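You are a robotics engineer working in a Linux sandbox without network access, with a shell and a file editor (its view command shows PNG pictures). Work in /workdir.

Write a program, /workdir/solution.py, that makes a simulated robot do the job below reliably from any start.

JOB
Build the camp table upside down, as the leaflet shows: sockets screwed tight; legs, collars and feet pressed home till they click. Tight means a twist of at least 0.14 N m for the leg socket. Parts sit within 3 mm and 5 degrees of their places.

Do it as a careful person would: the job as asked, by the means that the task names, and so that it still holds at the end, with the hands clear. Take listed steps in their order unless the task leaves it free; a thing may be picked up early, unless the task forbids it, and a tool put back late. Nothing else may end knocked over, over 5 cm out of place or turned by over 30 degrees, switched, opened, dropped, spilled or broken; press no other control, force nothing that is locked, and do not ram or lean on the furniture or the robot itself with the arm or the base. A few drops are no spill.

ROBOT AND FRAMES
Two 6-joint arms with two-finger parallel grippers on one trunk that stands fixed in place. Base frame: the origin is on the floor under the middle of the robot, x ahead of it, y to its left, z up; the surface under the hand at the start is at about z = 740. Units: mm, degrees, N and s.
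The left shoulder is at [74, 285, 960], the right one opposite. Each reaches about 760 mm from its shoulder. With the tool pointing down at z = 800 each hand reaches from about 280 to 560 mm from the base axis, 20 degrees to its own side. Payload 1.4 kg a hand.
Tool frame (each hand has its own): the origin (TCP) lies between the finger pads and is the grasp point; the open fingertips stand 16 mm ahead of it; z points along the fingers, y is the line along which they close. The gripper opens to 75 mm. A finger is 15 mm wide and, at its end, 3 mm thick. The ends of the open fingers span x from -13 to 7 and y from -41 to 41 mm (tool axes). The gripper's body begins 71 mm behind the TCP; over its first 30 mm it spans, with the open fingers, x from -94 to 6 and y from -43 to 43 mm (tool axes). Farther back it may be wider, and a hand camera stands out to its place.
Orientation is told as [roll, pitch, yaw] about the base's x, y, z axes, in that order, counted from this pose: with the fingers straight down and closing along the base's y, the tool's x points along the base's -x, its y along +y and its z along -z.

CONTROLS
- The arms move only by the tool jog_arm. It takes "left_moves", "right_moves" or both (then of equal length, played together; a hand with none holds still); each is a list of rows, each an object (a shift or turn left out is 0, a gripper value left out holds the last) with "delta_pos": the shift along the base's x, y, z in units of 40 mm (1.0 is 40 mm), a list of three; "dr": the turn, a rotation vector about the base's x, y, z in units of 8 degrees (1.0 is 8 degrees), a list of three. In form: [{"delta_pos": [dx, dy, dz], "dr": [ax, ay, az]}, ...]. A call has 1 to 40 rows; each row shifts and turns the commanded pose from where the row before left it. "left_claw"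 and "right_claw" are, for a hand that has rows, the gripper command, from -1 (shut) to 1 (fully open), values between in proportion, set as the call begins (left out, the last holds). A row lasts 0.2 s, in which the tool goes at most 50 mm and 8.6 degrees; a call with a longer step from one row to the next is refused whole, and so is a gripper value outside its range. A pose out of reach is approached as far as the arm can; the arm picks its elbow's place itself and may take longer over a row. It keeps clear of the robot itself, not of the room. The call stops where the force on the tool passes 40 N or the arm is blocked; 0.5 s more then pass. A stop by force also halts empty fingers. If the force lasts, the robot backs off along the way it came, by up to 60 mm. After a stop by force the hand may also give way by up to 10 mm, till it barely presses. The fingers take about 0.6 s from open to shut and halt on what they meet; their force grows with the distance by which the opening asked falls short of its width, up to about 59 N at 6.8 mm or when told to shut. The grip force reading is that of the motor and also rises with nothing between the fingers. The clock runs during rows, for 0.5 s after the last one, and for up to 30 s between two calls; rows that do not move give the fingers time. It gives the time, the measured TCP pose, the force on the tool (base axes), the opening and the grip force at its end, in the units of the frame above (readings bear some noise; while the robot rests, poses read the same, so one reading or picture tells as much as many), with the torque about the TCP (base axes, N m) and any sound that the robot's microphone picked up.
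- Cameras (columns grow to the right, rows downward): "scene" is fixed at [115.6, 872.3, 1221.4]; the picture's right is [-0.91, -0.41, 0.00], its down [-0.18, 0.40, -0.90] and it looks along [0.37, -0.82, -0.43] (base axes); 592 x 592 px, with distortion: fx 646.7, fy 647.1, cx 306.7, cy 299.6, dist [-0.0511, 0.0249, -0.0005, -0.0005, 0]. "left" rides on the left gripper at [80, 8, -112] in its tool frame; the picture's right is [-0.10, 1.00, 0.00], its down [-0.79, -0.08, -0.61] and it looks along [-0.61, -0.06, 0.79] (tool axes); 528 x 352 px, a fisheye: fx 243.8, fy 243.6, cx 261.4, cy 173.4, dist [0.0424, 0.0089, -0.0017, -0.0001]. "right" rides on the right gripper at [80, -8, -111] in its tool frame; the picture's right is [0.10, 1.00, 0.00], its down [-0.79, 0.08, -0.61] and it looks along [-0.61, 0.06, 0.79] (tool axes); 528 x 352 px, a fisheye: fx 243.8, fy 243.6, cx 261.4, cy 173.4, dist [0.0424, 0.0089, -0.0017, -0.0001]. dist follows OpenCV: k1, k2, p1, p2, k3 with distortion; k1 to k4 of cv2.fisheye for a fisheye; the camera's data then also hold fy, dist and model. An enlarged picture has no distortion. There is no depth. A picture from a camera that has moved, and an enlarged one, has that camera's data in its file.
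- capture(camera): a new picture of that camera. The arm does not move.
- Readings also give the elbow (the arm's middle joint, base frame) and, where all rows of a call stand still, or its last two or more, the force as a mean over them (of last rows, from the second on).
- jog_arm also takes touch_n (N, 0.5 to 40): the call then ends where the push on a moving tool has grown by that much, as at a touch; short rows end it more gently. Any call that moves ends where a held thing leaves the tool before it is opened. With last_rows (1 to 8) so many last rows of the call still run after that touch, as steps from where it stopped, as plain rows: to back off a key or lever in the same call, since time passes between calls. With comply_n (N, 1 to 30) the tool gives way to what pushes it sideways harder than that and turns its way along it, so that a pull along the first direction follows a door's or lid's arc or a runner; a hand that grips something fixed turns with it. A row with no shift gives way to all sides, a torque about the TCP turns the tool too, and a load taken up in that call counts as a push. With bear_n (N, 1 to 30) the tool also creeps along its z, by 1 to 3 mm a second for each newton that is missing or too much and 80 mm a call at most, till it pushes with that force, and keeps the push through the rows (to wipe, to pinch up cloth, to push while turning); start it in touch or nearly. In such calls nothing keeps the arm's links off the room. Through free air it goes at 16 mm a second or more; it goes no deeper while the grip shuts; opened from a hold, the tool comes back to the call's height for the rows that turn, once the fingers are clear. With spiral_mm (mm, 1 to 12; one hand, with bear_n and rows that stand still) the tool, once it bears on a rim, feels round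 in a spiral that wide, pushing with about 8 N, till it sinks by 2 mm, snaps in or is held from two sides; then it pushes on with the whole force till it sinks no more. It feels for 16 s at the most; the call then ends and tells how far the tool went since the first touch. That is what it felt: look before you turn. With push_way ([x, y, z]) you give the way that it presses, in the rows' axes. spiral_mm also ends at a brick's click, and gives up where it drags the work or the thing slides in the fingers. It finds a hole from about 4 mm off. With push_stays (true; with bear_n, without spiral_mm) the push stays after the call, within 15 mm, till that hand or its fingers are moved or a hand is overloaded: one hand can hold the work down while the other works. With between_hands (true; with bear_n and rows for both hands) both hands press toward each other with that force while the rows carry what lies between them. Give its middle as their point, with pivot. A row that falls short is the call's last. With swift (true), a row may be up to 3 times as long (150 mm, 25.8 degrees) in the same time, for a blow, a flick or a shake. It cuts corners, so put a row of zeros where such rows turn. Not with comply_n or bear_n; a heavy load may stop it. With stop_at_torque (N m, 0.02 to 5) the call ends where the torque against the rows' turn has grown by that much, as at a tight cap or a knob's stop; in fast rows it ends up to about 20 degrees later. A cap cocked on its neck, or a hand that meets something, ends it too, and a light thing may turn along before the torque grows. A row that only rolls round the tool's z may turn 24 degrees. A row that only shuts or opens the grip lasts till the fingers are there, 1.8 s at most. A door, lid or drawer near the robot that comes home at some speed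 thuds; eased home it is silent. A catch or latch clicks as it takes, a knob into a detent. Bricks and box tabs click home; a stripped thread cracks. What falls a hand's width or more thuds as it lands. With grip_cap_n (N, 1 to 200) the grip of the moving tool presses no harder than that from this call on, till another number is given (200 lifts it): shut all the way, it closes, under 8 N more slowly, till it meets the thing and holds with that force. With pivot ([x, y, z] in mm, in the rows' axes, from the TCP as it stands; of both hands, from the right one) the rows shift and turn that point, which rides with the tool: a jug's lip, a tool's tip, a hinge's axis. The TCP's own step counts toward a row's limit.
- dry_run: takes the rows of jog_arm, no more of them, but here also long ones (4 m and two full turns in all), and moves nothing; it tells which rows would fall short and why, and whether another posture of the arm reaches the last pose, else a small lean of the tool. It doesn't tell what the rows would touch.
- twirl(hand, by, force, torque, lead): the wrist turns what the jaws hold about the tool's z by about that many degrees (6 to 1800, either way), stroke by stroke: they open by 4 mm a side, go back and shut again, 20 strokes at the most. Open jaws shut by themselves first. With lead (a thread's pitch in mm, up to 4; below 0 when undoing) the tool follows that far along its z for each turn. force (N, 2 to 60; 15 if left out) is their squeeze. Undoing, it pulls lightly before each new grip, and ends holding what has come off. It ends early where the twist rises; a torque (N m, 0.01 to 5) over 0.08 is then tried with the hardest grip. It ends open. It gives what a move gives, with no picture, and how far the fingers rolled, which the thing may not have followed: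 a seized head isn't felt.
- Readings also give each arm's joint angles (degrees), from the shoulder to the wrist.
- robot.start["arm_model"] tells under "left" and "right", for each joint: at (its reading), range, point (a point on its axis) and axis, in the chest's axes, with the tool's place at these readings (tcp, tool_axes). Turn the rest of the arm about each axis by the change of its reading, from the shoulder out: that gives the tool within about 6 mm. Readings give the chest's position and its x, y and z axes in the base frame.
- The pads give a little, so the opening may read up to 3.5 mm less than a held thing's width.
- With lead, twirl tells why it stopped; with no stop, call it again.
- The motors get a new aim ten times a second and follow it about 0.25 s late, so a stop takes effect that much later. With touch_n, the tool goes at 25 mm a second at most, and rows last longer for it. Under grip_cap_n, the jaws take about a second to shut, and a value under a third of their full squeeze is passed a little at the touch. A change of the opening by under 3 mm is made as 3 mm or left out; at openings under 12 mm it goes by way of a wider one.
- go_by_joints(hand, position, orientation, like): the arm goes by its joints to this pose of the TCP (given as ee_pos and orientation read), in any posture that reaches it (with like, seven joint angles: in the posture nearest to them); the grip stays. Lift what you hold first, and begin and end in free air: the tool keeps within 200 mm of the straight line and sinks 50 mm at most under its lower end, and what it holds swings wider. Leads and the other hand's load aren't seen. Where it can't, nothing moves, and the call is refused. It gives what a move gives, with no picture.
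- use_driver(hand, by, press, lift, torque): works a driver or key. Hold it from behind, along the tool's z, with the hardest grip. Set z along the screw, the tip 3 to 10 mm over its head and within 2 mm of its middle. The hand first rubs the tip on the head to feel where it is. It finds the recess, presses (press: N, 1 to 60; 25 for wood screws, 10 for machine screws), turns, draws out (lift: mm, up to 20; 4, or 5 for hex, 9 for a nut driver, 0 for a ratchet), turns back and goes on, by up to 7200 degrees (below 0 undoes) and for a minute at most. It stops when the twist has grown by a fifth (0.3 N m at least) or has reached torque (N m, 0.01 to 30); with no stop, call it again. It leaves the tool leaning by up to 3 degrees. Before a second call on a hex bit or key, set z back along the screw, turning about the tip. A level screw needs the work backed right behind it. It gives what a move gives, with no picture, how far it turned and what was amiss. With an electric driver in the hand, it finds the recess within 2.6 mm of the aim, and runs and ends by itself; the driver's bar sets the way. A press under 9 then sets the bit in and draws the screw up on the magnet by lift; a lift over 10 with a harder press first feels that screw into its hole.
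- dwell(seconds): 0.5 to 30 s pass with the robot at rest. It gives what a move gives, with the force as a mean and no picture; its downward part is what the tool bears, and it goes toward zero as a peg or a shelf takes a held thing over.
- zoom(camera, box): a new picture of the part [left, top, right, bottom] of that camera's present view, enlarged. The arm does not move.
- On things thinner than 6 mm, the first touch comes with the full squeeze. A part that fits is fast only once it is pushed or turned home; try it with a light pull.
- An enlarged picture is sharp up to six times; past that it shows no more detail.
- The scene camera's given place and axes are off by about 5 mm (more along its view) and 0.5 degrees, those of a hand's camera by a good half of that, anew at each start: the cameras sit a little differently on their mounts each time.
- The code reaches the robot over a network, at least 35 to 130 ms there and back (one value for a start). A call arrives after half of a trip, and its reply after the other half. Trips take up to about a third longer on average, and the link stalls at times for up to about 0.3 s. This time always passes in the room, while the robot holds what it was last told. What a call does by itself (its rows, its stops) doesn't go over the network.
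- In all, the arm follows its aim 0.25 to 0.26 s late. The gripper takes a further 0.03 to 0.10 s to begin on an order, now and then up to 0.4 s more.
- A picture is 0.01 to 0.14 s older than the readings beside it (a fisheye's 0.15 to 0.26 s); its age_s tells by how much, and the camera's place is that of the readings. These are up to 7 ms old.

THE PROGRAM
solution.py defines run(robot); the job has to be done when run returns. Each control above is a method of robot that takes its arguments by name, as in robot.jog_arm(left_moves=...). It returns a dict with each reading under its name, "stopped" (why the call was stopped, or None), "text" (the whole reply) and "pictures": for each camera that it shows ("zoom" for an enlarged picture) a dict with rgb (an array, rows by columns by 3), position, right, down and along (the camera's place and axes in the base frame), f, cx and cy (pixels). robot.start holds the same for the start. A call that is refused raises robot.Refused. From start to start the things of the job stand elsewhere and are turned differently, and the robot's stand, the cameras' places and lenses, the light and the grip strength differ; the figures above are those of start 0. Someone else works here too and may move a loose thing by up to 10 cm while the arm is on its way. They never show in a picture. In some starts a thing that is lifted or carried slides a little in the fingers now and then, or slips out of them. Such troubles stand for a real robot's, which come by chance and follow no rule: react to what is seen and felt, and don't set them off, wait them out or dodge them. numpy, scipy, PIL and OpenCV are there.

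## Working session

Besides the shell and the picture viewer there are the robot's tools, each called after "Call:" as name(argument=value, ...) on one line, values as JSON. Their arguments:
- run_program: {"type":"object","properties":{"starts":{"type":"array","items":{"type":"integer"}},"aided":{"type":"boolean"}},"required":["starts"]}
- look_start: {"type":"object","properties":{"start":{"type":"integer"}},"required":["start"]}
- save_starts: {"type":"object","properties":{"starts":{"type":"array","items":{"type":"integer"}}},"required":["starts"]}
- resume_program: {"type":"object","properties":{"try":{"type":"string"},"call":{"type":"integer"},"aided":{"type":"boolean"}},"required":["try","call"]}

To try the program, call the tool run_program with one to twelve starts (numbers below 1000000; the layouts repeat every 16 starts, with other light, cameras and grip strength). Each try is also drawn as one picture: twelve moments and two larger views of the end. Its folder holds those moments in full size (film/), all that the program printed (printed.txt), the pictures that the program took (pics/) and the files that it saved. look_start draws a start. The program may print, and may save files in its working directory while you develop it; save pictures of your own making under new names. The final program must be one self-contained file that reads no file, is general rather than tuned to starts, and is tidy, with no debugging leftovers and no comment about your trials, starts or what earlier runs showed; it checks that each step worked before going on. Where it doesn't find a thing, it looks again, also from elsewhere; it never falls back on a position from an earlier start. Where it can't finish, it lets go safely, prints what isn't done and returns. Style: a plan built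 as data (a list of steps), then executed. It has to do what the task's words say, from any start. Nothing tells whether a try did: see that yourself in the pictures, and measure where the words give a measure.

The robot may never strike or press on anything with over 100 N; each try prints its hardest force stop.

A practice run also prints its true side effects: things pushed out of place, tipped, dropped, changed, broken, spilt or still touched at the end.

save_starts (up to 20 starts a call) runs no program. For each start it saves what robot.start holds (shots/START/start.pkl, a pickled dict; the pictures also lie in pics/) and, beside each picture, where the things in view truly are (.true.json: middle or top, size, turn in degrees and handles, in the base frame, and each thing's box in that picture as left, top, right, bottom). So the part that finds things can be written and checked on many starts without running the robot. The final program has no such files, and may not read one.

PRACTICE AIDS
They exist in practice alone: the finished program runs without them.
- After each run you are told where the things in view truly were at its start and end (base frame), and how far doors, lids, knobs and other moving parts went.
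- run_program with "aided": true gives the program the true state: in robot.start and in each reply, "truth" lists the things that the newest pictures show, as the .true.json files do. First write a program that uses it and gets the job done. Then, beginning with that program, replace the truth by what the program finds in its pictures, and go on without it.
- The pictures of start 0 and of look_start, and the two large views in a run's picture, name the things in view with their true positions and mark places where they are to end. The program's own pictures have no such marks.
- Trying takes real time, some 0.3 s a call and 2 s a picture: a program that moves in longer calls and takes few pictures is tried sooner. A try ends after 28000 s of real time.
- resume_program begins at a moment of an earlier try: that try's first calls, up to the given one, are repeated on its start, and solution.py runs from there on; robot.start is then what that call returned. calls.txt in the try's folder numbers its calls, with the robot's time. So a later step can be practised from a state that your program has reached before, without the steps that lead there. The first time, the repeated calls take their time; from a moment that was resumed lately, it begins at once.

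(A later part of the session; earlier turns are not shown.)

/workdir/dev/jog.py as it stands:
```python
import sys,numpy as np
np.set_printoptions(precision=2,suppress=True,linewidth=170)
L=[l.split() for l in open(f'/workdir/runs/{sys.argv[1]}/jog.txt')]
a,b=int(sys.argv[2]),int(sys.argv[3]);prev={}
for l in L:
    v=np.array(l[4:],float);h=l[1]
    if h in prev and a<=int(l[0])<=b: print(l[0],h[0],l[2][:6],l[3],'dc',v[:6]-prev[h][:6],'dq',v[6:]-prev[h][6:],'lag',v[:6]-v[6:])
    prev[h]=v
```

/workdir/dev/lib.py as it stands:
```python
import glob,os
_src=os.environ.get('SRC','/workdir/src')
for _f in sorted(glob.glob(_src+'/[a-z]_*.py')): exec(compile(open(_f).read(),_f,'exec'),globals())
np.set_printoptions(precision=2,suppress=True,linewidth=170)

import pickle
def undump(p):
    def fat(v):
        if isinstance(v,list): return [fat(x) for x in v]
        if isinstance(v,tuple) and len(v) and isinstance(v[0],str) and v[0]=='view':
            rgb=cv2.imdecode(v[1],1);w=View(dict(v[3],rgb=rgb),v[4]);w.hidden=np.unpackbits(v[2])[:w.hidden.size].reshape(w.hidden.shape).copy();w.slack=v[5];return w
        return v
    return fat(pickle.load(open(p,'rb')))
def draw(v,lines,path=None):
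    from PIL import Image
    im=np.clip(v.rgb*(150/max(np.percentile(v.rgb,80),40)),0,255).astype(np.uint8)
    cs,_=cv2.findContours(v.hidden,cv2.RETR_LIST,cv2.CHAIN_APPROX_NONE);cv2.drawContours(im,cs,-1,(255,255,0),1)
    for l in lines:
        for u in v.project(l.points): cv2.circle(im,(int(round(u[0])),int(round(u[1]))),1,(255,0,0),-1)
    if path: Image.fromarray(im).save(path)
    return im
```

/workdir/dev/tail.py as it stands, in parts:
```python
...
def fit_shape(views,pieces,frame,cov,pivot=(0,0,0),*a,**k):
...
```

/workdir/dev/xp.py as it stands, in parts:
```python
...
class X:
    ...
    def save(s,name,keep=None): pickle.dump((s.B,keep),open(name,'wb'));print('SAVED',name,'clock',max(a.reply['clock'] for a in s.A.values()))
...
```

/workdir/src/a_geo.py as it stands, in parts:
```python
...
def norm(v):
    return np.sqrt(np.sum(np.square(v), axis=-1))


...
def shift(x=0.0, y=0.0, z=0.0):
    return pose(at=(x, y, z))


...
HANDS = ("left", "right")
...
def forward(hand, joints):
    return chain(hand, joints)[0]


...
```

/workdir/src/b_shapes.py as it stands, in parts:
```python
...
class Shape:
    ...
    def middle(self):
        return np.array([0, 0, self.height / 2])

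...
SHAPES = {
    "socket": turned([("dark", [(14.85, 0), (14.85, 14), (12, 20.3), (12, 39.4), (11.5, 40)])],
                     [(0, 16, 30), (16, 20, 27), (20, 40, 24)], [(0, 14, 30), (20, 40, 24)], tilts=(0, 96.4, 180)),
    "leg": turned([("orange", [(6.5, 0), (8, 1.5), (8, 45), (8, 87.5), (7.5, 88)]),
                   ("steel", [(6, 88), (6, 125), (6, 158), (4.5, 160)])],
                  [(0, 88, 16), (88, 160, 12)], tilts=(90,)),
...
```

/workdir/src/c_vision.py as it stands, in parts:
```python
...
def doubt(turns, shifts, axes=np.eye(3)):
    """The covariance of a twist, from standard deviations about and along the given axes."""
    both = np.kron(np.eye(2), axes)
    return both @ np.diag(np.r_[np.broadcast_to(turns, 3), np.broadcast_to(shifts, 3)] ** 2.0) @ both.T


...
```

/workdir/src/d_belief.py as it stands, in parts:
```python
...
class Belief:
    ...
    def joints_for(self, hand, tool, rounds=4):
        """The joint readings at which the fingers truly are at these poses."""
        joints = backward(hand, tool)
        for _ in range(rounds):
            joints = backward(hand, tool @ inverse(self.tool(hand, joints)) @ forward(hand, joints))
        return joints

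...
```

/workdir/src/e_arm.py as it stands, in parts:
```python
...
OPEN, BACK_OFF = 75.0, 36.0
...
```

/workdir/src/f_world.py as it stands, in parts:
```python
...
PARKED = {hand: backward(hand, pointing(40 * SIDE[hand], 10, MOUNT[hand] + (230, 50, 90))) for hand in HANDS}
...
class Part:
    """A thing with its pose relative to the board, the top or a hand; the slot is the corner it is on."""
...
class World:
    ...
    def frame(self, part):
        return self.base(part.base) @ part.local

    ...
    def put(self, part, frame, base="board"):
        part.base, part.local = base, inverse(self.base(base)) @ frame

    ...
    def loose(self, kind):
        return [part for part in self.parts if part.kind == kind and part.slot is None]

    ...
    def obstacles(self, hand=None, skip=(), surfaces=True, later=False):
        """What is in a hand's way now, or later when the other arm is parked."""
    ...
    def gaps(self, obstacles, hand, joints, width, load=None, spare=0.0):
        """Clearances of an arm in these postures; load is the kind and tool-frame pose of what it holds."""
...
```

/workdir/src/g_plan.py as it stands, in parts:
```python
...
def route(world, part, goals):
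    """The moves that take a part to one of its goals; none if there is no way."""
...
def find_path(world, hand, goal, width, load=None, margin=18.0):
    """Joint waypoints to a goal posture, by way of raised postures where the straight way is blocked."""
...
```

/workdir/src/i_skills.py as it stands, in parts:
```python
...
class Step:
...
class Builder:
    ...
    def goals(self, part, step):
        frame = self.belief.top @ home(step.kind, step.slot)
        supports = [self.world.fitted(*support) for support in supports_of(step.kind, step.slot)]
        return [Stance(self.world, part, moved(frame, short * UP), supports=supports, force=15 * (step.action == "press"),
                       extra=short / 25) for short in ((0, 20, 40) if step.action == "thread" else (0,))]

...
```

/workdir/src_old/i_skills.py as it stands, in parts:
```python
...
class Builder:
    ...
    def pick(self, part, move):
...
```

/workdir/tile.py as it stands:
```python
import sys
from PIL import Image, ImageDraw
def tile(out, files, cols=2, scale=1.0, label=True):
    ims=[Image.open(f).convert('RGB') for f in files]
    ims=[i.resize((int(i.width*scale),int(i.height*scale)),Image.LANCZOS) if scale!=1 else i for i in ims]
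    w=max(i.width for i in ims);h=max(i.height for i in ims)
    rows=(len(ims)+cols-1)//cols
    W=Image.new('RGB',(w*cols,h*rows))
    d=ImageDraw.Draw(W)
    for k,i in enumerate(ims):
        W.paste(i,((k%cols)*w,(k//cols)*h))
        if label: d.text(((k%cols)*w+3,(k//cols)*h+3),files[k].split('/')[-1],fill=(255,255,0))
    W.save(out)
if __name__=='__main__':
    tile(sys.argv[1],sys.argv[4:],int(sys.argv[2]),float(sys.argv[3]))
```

```bash
cd /workdir && python tile.py /tmp/t.png 4 0.62 runs/025_start7/dbg/0626_gauge_shortbrace_36_*.jpg runs/025_start7/dbg/0626_anchored_leg_*.jpg
```

```text
(no output)
```

View /tmp/t.png

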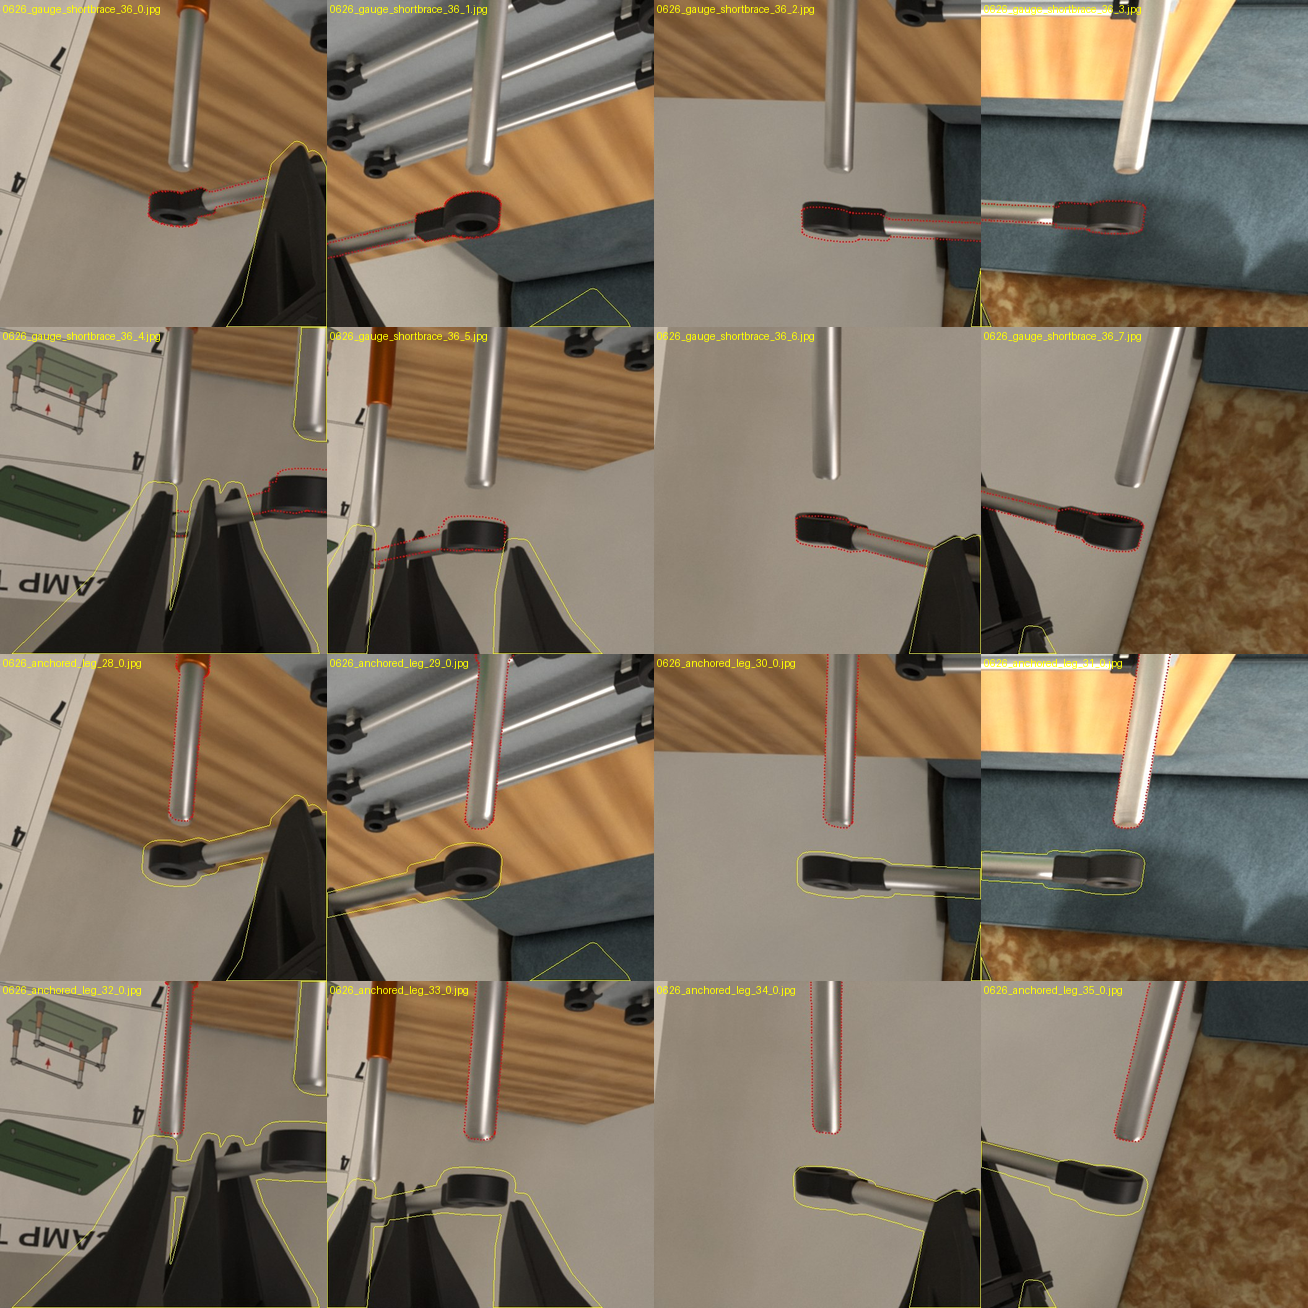

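```bash
cd /workdir && W=170 dev/o 025_start7 609 629 all | grep -e '\. ' -e obs | grep -v 'fit' | sed 's/stops so far: [0-9]*//'; cat > dev/t13.py <<'E'
exec(open('/workdir/dev/lib.py').read())
import glob
from PIL import Image
fs=sorted(glob.glob('/workdir/runs/025_start7/dump/0626*gauge*'));views,kind,frame,cov,pivot=undump(fs[0])
print(frame[:3,3])
for v in views:
    f=fit_shape([v],SHAPES[kind].pieces,frame,doubt([1,0.1,0.1],2.5),rounds=4)
    print(f.quality,f.frame[:3,3],np.sqrt(np.diag(v.slack)),np.sqrt(np.diag(f.covariance)))
a=[cv2.resize(views[k].rgb[y:y+260,x:x+260],None,fx=2.4,fy=2.4,interpolation=cv2.INTER_CUBIC) for k,x,y in((1,110,180),(3,90,180))]
Image.fromarray(np.hstack(a)).save('/tmp/t.png')
E
python dev/t13.py
```

```text
[609 991] . slide [514.5 94.1 958. ] lag [-0.1 -0.6 -0.1 1.1 -1.4 2.5] F [1.8 0.2 0.4] Mz 0.0 w 7.7 
[610 992] . settle [516.9 91. 961.8] lag [ 0.3 0.5 0.2 -1.6 1.6 -0.9] F [-4.6 1.8 -2. ] Mz -0.06 w 7.7 
[611 995] . follow [ 389.3 -36.1 1068.4] lag [ 0.7 -0.5 -0.3 1.1 0.3 2.2] F [-0.5 -2. 0.1] Mz 0.01 w 29.6 
[612 995] obs r True tool/top moved [ 0.1 -0.2 -0.2 1.1 -0.2 0.8] top [ -2. 514.8 -38.3] board [ -1.5 536.3 -60.6 751.1]
[614 995] sd [ 4.7 2. 3.3 8.1 10.2 6.8] eyes [-215. -226. 120.] [-215. -225. 119.]
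[615 998] . follow [ 481.6 -48.9 1025.6] lag [-0.4 0.3 0.3 -1.3 0.6 -1.5] F [-1.7 -0.6 -0.8] Mz -0.01 w 29.6 
[616 998] obs ignored
[616 998] obs r True tool/top moved [-0. 0. 0. -0. 0. -0.] top [ -2. 514.8 -38.3] board [ -1.5 536.3 -60.6 751.1]
[618 998] sd [3.1 0.9 1.6 3.1 4.6 3.5] eyes [-215. -226. 121.] [-215. -224. 120.] [ -65. -266. 51.] [ -62. -270. 52.]
[619 1006] . follow [319.1 39.5 982.2] lag [-0.4 -0.1 -0. 1.6 -0.9 1.5] F [ 0.3 -0.3 1.3] Mz 0.04 w 29.6 
[620 1006] obs r True tool/top moved [-0.1 -0.1 0.3 -0.3 0.9 0.9] top [ -2. 515. -38.1] board [ -1.4 536.5 -60.4 751. ]
[622 1006] sd [3.5 0.7 1.1 2.3 2.6 2.7] eyes [-215. -226. 121.] [-215. -224. 119.] [ -65. -266. 51.] [ -62. -270. 52.] [-326. -94. 34.] [-324. -90. 33.]
[623 1012] . follow [400.8 -27. 969. ] lag [ 0.4 -0. 0. -1.2 0.5 0.3] F [-0.5 -0.9 1.1] Mz -0.01 w 29.6 
[624 1012] obs ignored
[624 1012] obs r True tool/top moved [ 0. 0. -0. 0. -0. -0.] top [ -2. 515. -38.1] board [ -1.4 536.5 -60.4 751. ]
[626 1012] sd [2.9 0.5 0.9 1.8 2.2 2.3] eyes [-215. -226. 120.] [-215. -225. 119.] [ -65. -267. 50.] [ -63. -271. 52.] [-326. -95. 34.] [-325. -90. 32.] [-195. -205. -44.
[627 1015] . ease [517.8 91.9 963. ] lag [ 0.1 0.1 -0.1 -0.8 -0.7 -1.3] F [-0.3 1. 0. ] Mz -0.01 w 7.7 
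[628 1016] . slide [517.2 93.8 977.7] lag [-0.2 -0.4 -0.1 0.8 -2. 0.2] F [ 0.1 0.5 -1. ] Mz 0.02 w 7.7 
[629 1021] . follow [ 284.9 -261.4 1051.1] lag [-0.3 0.3 -0.5 0.1 0.9 -2.8] F [ 0.3 -0.2 0.2] Mz -0.03 w 29.6 
[521.03  91.31 950.22]
0.8266857337997411 [519.73  90.5  950.32] [1.1  0.83 0.86] [0.61 0.09 0.1  1.53 1.13 0.86]
0.805013422251409 [519.08  91.4  950.1 ] [0.73 1.27 0.95] [0.52 0.08 0.1  0.73 1.3  0.89]
0.6623145636518329 [518.79  89.44 948.81] [0.74 1.3  0.71] [0.47 0.08 0.1  0.95 1.59 0.69]
0.5653758322107898 [520.14  93.99 947.84] [0.2  1.45 0.7 ] [0.59 0.09 0.1  0.4  2.13 0.72]
0.7742837584063359 [518.86  89.86 951.36] [1.7  0.41 0.76] [0.56 0.07 0.1  1.93 0.69 0.7 ]
0.5259021931280954 [519.5   93.97 950.46] [1.22 0.51 0.68] [0.51 0.07 0.09 1.6  0.69 0.66]
0.8259568260006814 [519.76  90.38 950.23] [1.62 1.2  0.65] [0.6  0.08 0.1  1.65 1.16 0.66]
0.8100284077952038 [519.76  91.82 947.87] [0.62 1.19 0.64] [0.5  0.08 0.1  0.72 1.39 0.66]
```

View /tmp/t.png

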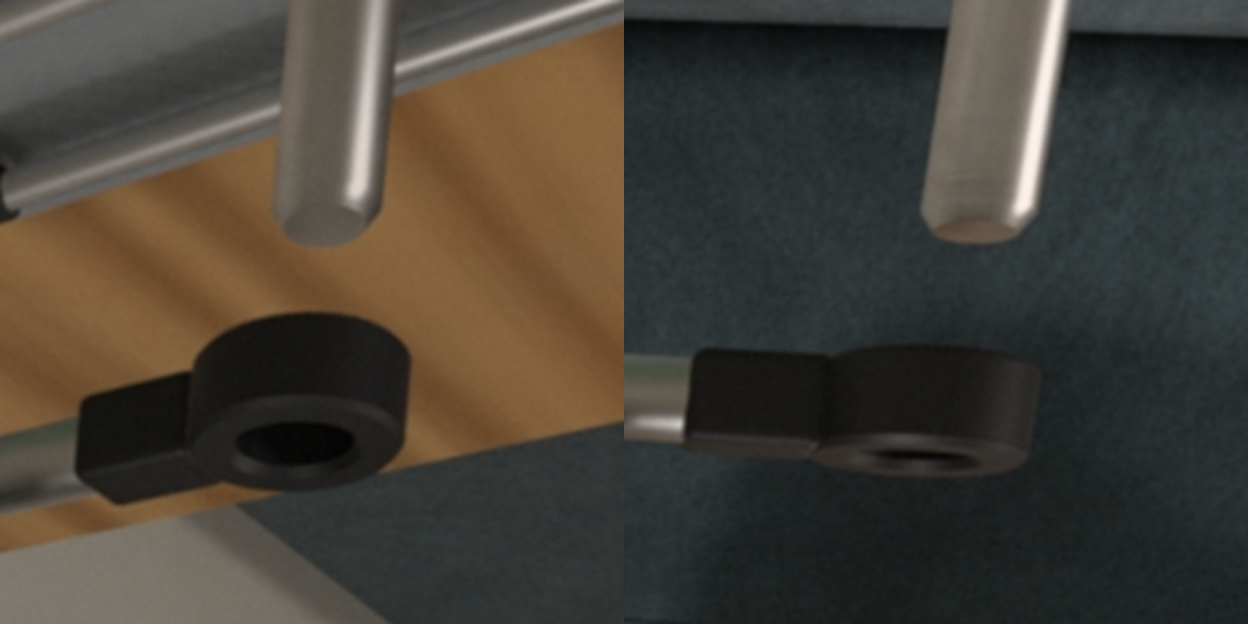

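```bash
cd /workdir && cat dev/t8.py dev/fake.py | head -90; tail -5 runs/025_start7/jog.txt; grep -n "^59[0-4] " runs/025_start7/jog.txt; W=170 dev/o 025_start7 666 673 all
```

```text
from fake import *
import sys
def desc(m):
    g=m.grasp.frame;F=m.target.frame
    return f"{m.hand[0]} pt{angle(m.pick[:3,2],-UP):.0f} ga{angle(g[:3,2],-UP):.0f} w{m.grasp.width:.0f} > {F[:3,3].round(0).astype(int).tolist()} t{angle(F[:3,2],UP):.0f};"
for s in map(int,sys.argv[1:]):
    W=fake_world(s);print('start',s,KIT[s])
    for kind,slots in (('socket',(1,3,0,2)),('leg',(1,0,3,2)),('long brace',(0,2)),('short brace',(0,1)),('collar',(1,3,0,2)),('foot',(1,3,0,2))):
        for slot in slots:
            c=[p for p in W.parts if p.kind==kind and p.slot is None]
            H=W.belief.top@home(kind,slot)
            if not c: W.parts.append(Part(kind,'top',home(kind,slot),slot));continue
            p=min(c,key=lambda p:norm(W.frame(p)[:3,3]-H[:3,3]));t=time.time()
            goals=[Stance(W,p,moved(H,up*UP),SEATS[kind][1]+14-up,15*(kind in('leg','collar','foot')),up/25) for up in ((0,20,40) if 'brace' in kind else (0,))]
            ms=route(W,p,goals)
            print(' ',kind,slot,f'{time.time()-t:.1f}s',W.frame(p)[:3,3].round(0),len(ms),' '.join(map(desc,ms)) or 'NONE');W.put(p,H,'top');p.slot=slot
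from dbg import *
import json,glob,time
KIT={0:(435,50),1:(435,100),2:(535,0),3:(485,0),4:(535,100),5:(435,200),6:(485,50),7:(535,-50),8:(485,50),9:(385,100),10:(485,50),11:(435,0),12:(535,-50),13:(385,0),14:(385,50),15:(435,50)}
NAMES={'leg socket':'socket','lock collar':'collar','rubber foot':'foot','table leg':'leg','long brace':'long brace','short brace':'short brace'}
def truth_frame(t):
    k=NAMES[t['name']]
    return k,pose(at=t['centre'])@spin(UP,t['yaw']-90*(k not in('long brace','short brace')))@spin(EY,t['tilt'])@shift(*-SHAPES[k].middle)
class FakeArm:
    def __init__(s,h,B): s.hand,s.belief=h,B;s.joints=backward(h,pointing(0,15,MOUNT[h]+[260,50,90]))
    @property
    def tool(s): return s.belief.tool(s.hand,s.joints)
def fake_world(s):
    d=pickle.load(open(f'/workdir/shots/{s}/start.pkl','rb'))
    seats={h:inverse(read_pose(d,h))@camera_pose(d['pictures'][h]) for h in HANDS}
    B=Belief(seats);B.begin(np.array([0,*KIT[s%16],751.]));W=World(B,{h:FakeArm(h,B) for h in HANDS});seen={}
    for f in glob.glob(f'/workdir/shots/{s}/pics/*.true.json'):
        for t in json.load(open(f))['things']:
            if NAMES[t['name']] in('socket','collar','foot'): seen[tuple(t['centre'])]=truth_frame(t)
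    for k,F in seen.values(): p=Part(k,'board',None);W.put(p,F);W.parts.append(p)
    return W
def describe(m):
    if m is None: return 'NONE'
    t=angle(m.pick[:3,2],-UP);g=m.grasp.frame
    return f"{m.hand[0]} cost {m.cost:.1f} picktilt {t:.0f} graspang {angle(g[:3,2],-UP):.0f} at {g[:3,3].round(0)} w{m.grasp.width}"
669 right slide 5 12.23 39.49 89.71 47.20 88.25 1.01 11.83 41.41 89.71 47.25 88.22 0.83
670 left grip 3 -9.87 -5.53 90.30 87.32 80.14 -48.68 -9.88 -5.77 92.51 86.63 82.22 -48.84
671 right follow 10 14.39 -5.69 90.70 84.66 85.05 -25.72 14.39 -5.60 92.59 83.86 86.17 -25.36
672 left ease 2 -10.10 -5.85 90.66 86.72 79.92 -48.69 -9.93 -5.76 92.51 86.64 82.22 -48.89
673 left grip 3 -10.10 -5.85 90.66 86.72 79.92 -48.69 -9.93 -5.76 92.51 86.64 82.22 -48.89
83:590 right grip 3 47.85 36.86 89.69 9.76 87.67 -0.61 47.90 37.01 89.38 10.13 87.65 -0.58
84:591 right slide 5 47.62 29.65 94.29 12.70 87.17 -0.85 47.78 30.37 94.32 13.44 87.32 -0.76
85:592 left grip 3 3.94 -20.86 133.04 42.90 65.85 -36.36 4.02 -19.95 133.88 43.49 67.34 -37.26
86:593 right follow 13 13.87 -5.68 90.60 84.20 84.72 -25.63 13.71 -5.75 92.76 83.41 85.19 -25.90
87:594 left ease 2 3.63 -19.82 132.76 43.13 66.31 -36.70 3.69 -19.39 133.59 43.84 67.57 -37.40
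[666 1071] . slide [ 427.9 -226.5 770. ] lag [-0.1 -0.4 -0.1 0.9 0.1 -0.2] F [-1.8 -1. 1.5] Mz -0.01 w 20.7 stops so far: 3
[666 1071] = -1.77
[666 1071] = [ 428.8 -226.4 771.8]
[666 1071] release right <collar right None> [ 428.7 -226. 751.7]
[667 1072] . ease [ 429.8 -226.8 770.1] lag [-0.3 0. 0.1 -1.9 0.4 -0.2] F [1.1 1.1 0.5] Mz -0.05 w 20.7 stops so far: 3
[668 1073] . grip [ 429.5 -225.5 769.9] lag [-0.3 -0.3 -0. -1.5 -1. 0.1] F [-1.1 -0.6 0.2] Mz 0.03 w 35.9 stops so far: 3
[669 1075] . slide [ 430.7 -226. 804.2] lag [-0. 0.2 0.1 -0.3 0.5 1.7] F [-1.1 -0.2 0.2] Mz -0.02 w 35.9 stops so far: 3
[669 1075] grasp <collar board None> M(left ga50+ w22 [-7.3 0. 18.2] S[602.7 90.3 880.4]t0)
[670 1077] . grip [ 298.2 345.4 1060.1] lag [ 0.2 0.1 -0.2 1.2 -0.1 0.3] F [0.4 0.8 0.1] Mz 0.01 w 35.7 stops so far: 3
[671 1079] . follow [ 285. -259. 1051.1] lag [ 0.4 0.2 -0. 0.6 -0.9 -1.1] F [0.3 0.8 0.4] Mz 0.0 w 35.9 stops so far: 3
[671 1079] SETBACK no clear path for the left arm
no clear path for the left arm
[671 1079] recover
[672 1081] . ease [ 298.2 345.6 1060.1] lag [-0. -0. -0. 0. -0.2 0. ] F [-0.4 -1.1 1.3] Mz 0.0 w 35.7 stops so far: 3
[673 1082] . grip [ 298.2 345.6 1060.1] lag [-0. -0. -0. 0. -0.2 0. ] F [-0.5 -0.5 0.2] Mz -0.01 w 35.7 stops so far: 3
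[673 1082] SETBACK a pose is out of the left arm's reach
[673 1082] CRASH ~~~~~~~~~~~~^^
 File "solution.py", line 983, in back_off
 self.slide(self.tool @ shift(z=-BACK_OFF))
 ~~~~~~~~~~^^^^^^^^^^^^^^^^^^^^^^^^^^^^^^^^
 File "solution.py", line 924, in slide
 goal = self.reading_for(tool)
 File "solution.py", line 919, in reading_for
 raise Setback(f"a pose is out of the {self.hand} arm's reach")
<run_path>.Setback: a pose is out of the left arm's reach

[673 1082] END pics 39 cpu 43
```

```bash
cd /workdir && cat >> dev/lib.py <<'E'
class _Fake:
    def __init__(s,start): s.start=start
def load(cp):
    bel,parts,st,arms,start=pickle.load(open('/workdir/runs/'+cp,'rb'));b=Builder(_Fake(start));vars(b.belief).update(bel);b.world.parts=[Part(**p) for p in parts];vars(b).update(st)
    for h in HANDS: vars(b.arms[h]).update(arms[h])
    return b
def setq(b,h,q):
    T=forward(h,np.array(q,float));a=b.arms[h];a.reply=dict(a.reply)
    a.reply[h+'_ee_pos']=T[:3,3];a.reply[h+'_orientation']=Rotation.from_matrix(T[:3,:3]@np.diag([-1.,1,-1])).as_euler('xyz',degrees=True)
E
cat > dev/t14.py <<'E'
exec(open('/workdir/dev/lib.py').read())
b=load('025_start7/cp12.pkl');W=b.world
setq(b,'left',PARKED['left']);setq(b,'right',PARKED['right'])
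p=min(W.loose('collar'),key=lambda p:norm(W.middle(p)-[490,-255,757]));W.put(p,shift(428.7,-226,751.7))
ms=route(W,p,b.goals(p,Step('collar',1,'press')));m=ms[0];print(len(ms),m.hand)
goal=b.belief.joints_for(m.hand,W.frame(p)@m.pick@shift(z=-BACK_OFF));print(goal,PARKED)
ob=W.obstacles(m.hand);print(W.gaps(ob,m.hand,np.linspace(PARKED['left'],goal,20),36))
ob2=W.obstacles(m.hand,later=True);print(W.gaps(ob2,m.hand,np.linspace(PARKED['left'],goal,20),36))
for k in range(5):
    try: print(find_path(W,m.hand,goal,36))
    except Setback as e: print(e)
E
python dev/t14.py
```

```text
1 left
[54.14 57.04 75.7   1.33 93.2   0.84] {'left': array([ -9.58,  -5.57,  92.7 ,  86.35,  82.4 , -49.15]), 'right': array([ 13.82,  -5.46,  92.71,  83.76,  85.61, -25.84])}
[25.   25.   25.   25.   25.   25.   25.   25.   25.   25.   22.02 25.   25.   10.92 23.67 25.   25.   25.   19.67 18.37]
[25.   25.   25.   25.   25.   25.   25.   25.   25.   25.   22.02 25.   25.   10.92 23.67 25.   25.   25.   19.67 18.37]
no clear path for the left arm
no clear path for the left arm
no clear path for the left arm
no clear path for the left arm
no clear path for the left arm
```

```bash
cd /workdir && cat >> dev/t14.py <<'E'
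for m_ in (14,10,6):
    try: print(m_,find_path(W,m.hand,goal,36,margin=m_))
    except Setback as e: print(e)
for a,bb,c in ((12, 0, 6), (25, 0, 12), (25, 20, 30), (45, -10, 20)):
    q=goal+[0,-a,-bb,c,0,0];print(q,W.gaps(ob,m.hand,np.linspace(goal,q,8),36),W.gaps(ob,m.hand,np.linspace(PARKED['left'],q,12),36))
E
python dev/t14.py | tail -12
```

```text
no clear path for the left arm
no clear path for the left arm
no clear path for the left arm
no clear path for the left arm
no clear path for the left arm
no clear path for the left arm
10 [[54.14 57.04 75.7   1.33 93.2   0.84]]
6 [[54.14 57.04 75.7   1.33 93.2   0.84]]
[54.14 45.04 75.7   7.33 93.2   0.84] [ 18.37   4.39  -9.01 -20.99 -28.73 -28.43 -26.74 -24.88] [ 25.    25.    25.    25.    25.    25.    25.    25.    25.    25.     6.64 -24.88]
[54.14 32.04 75.7  13.33 93.2   0.84] [ 18.37 -10.19 -29.24 -26.27 -22.05 -45.15 -45.36 -41.53] [ 25.    25.    25.    25.    25.    25.    25.    25.    25.    25.    12.96 -41.53]
[54.14 32.04 55.7  31.33 93.2   0.84] [ 18.37 -20.89 -30.13 -29.28 -47.65 -47.16 -42.11 -35.5 ] [ 25.    25.    25.    25.    25.    25.    25.    25.    25.    25.    18.04 -35.5 ]
[54.14 12.04 85.7  21.33 93.2   0.84] [ 18.37 -22.63 -23.49 -36.38 -40.85 -30.35 -13.67  -1.74] [25.   25.   25.   25.   25.   25.   25.   25.   25.   25.   25.   -1.74]
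```

```bash
cd /workdir && python dev/jog.py 025_start7 518 522 | cut -c1-14,100-; python dev/jog.py 025_start7 538 545| cut -c1-14,100-; python dev/jog.py 025_start7 578 584| cut -c1-14,100-; sed -n '519,523p;583,585p' runs/025_start7/calls.txt | cut -c1-420; grep -h blocked runs/0*/out.txt | grep -v -e SETBACK -e '^the' | cut -c1-120
```

```text
518 r slide 4  [-0.05  1.03  0.15 -0.4  -0.34  0.36]
519 r press 2 4  1.24 -0.07  2.88 -0.04  0.13]
520 r press 3  [-0.14  3.09  1.15  4.98  0.21 -0.07]
521 r press 3  [-0.12  5.01  2.85  6.59  0.25 -0.19]
522 r press 2  [0. 0. 0. 0. 0. 0.]
538 l grip 3 d  0.08 -0.55  0.36]
539 l press 2  [0.03 1.98 0.25 2.04 0.12 0.71]
540 l press 2  [ 0.01  3.03  1.45  3.11 -0.48  0.83]
541 l press 2  [ 0.18  4.37  1.77  5.08 -0.54  0.91]
542 l press 2  [ 0.02  5.6   2.61  6.51 -0.88  0.86]
543 l press 2  [ 0.05  6.74  3.5   7.67 -1.08  0.8 ]
544 l press 2  [ 0.03  8.09  3.89  9.43 -1.19  0.79]
545 l press 2  ] lag [0. 0. 0. 0. 0. 0.]
578 r slide 2  [-0.02 -0.17  1.25 -1.95 -0.19 -0.33]
579 r press 2  [-0.1   0.16  0.73  2.18  0.08 -0.39]
580 r press 2  [-0.15  1.07  2.16  4.33  0.26 -0.43]
581 r press 2  [ 0.05  2.11  3.04  6.4   0.62 -0.54]
582 r press 2  [ 0.01  3.14  4.1   8.2   0.62 -0.54]
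583 r press 2 6  4.16  5.01 10.17  0.67 -0.72]
584 r press 2 8] lag [0. 0. 0. 0. 0. 0.]
519 865.6 s jog_arm
520 866.9 s jog_arm
521 868.1 s jog_arm
522 869.6 s jog_arm
523 870.6 s jog_arm
583 950.5 s jog_arm
584 952.0 s jog_arm
585 953.0 s jog_arm
[26 143]         . _ins [625.   68.3 809.1] lag [0. 0. 0. 0. 0. 0.] F [ 0.5 -1.  -1.3] Mz 0.02 w 22.6 the left tool went
[26 143]         the left arm was stopped: stopped in row 5 (left hand): the arm was blocked; the commanded pose is now 
[522 870]     . press [595.5  83.6 835.1] lag [0. 0. 0. 0. 0. 0.] F [-0.7 -0.5 -0.6] Mz 0.02 w 14.8 stops so far: 1 stop
[545 902]     . press [596.   90.6 860.4] lag [0. 0. 0. 0. 0. 0.] F [ 2.5 -2.1 -0.1] Mz 0.14 w 14.5 stops so far: 2 stop
[584 952]     . press [428.4  92.1 861.5] lag [0. 0. 0. 0. 0. 0.] F [ 0.6  0.3 -1. ] Mz 0.08 w 14.6 stops so far: 3 stop
```

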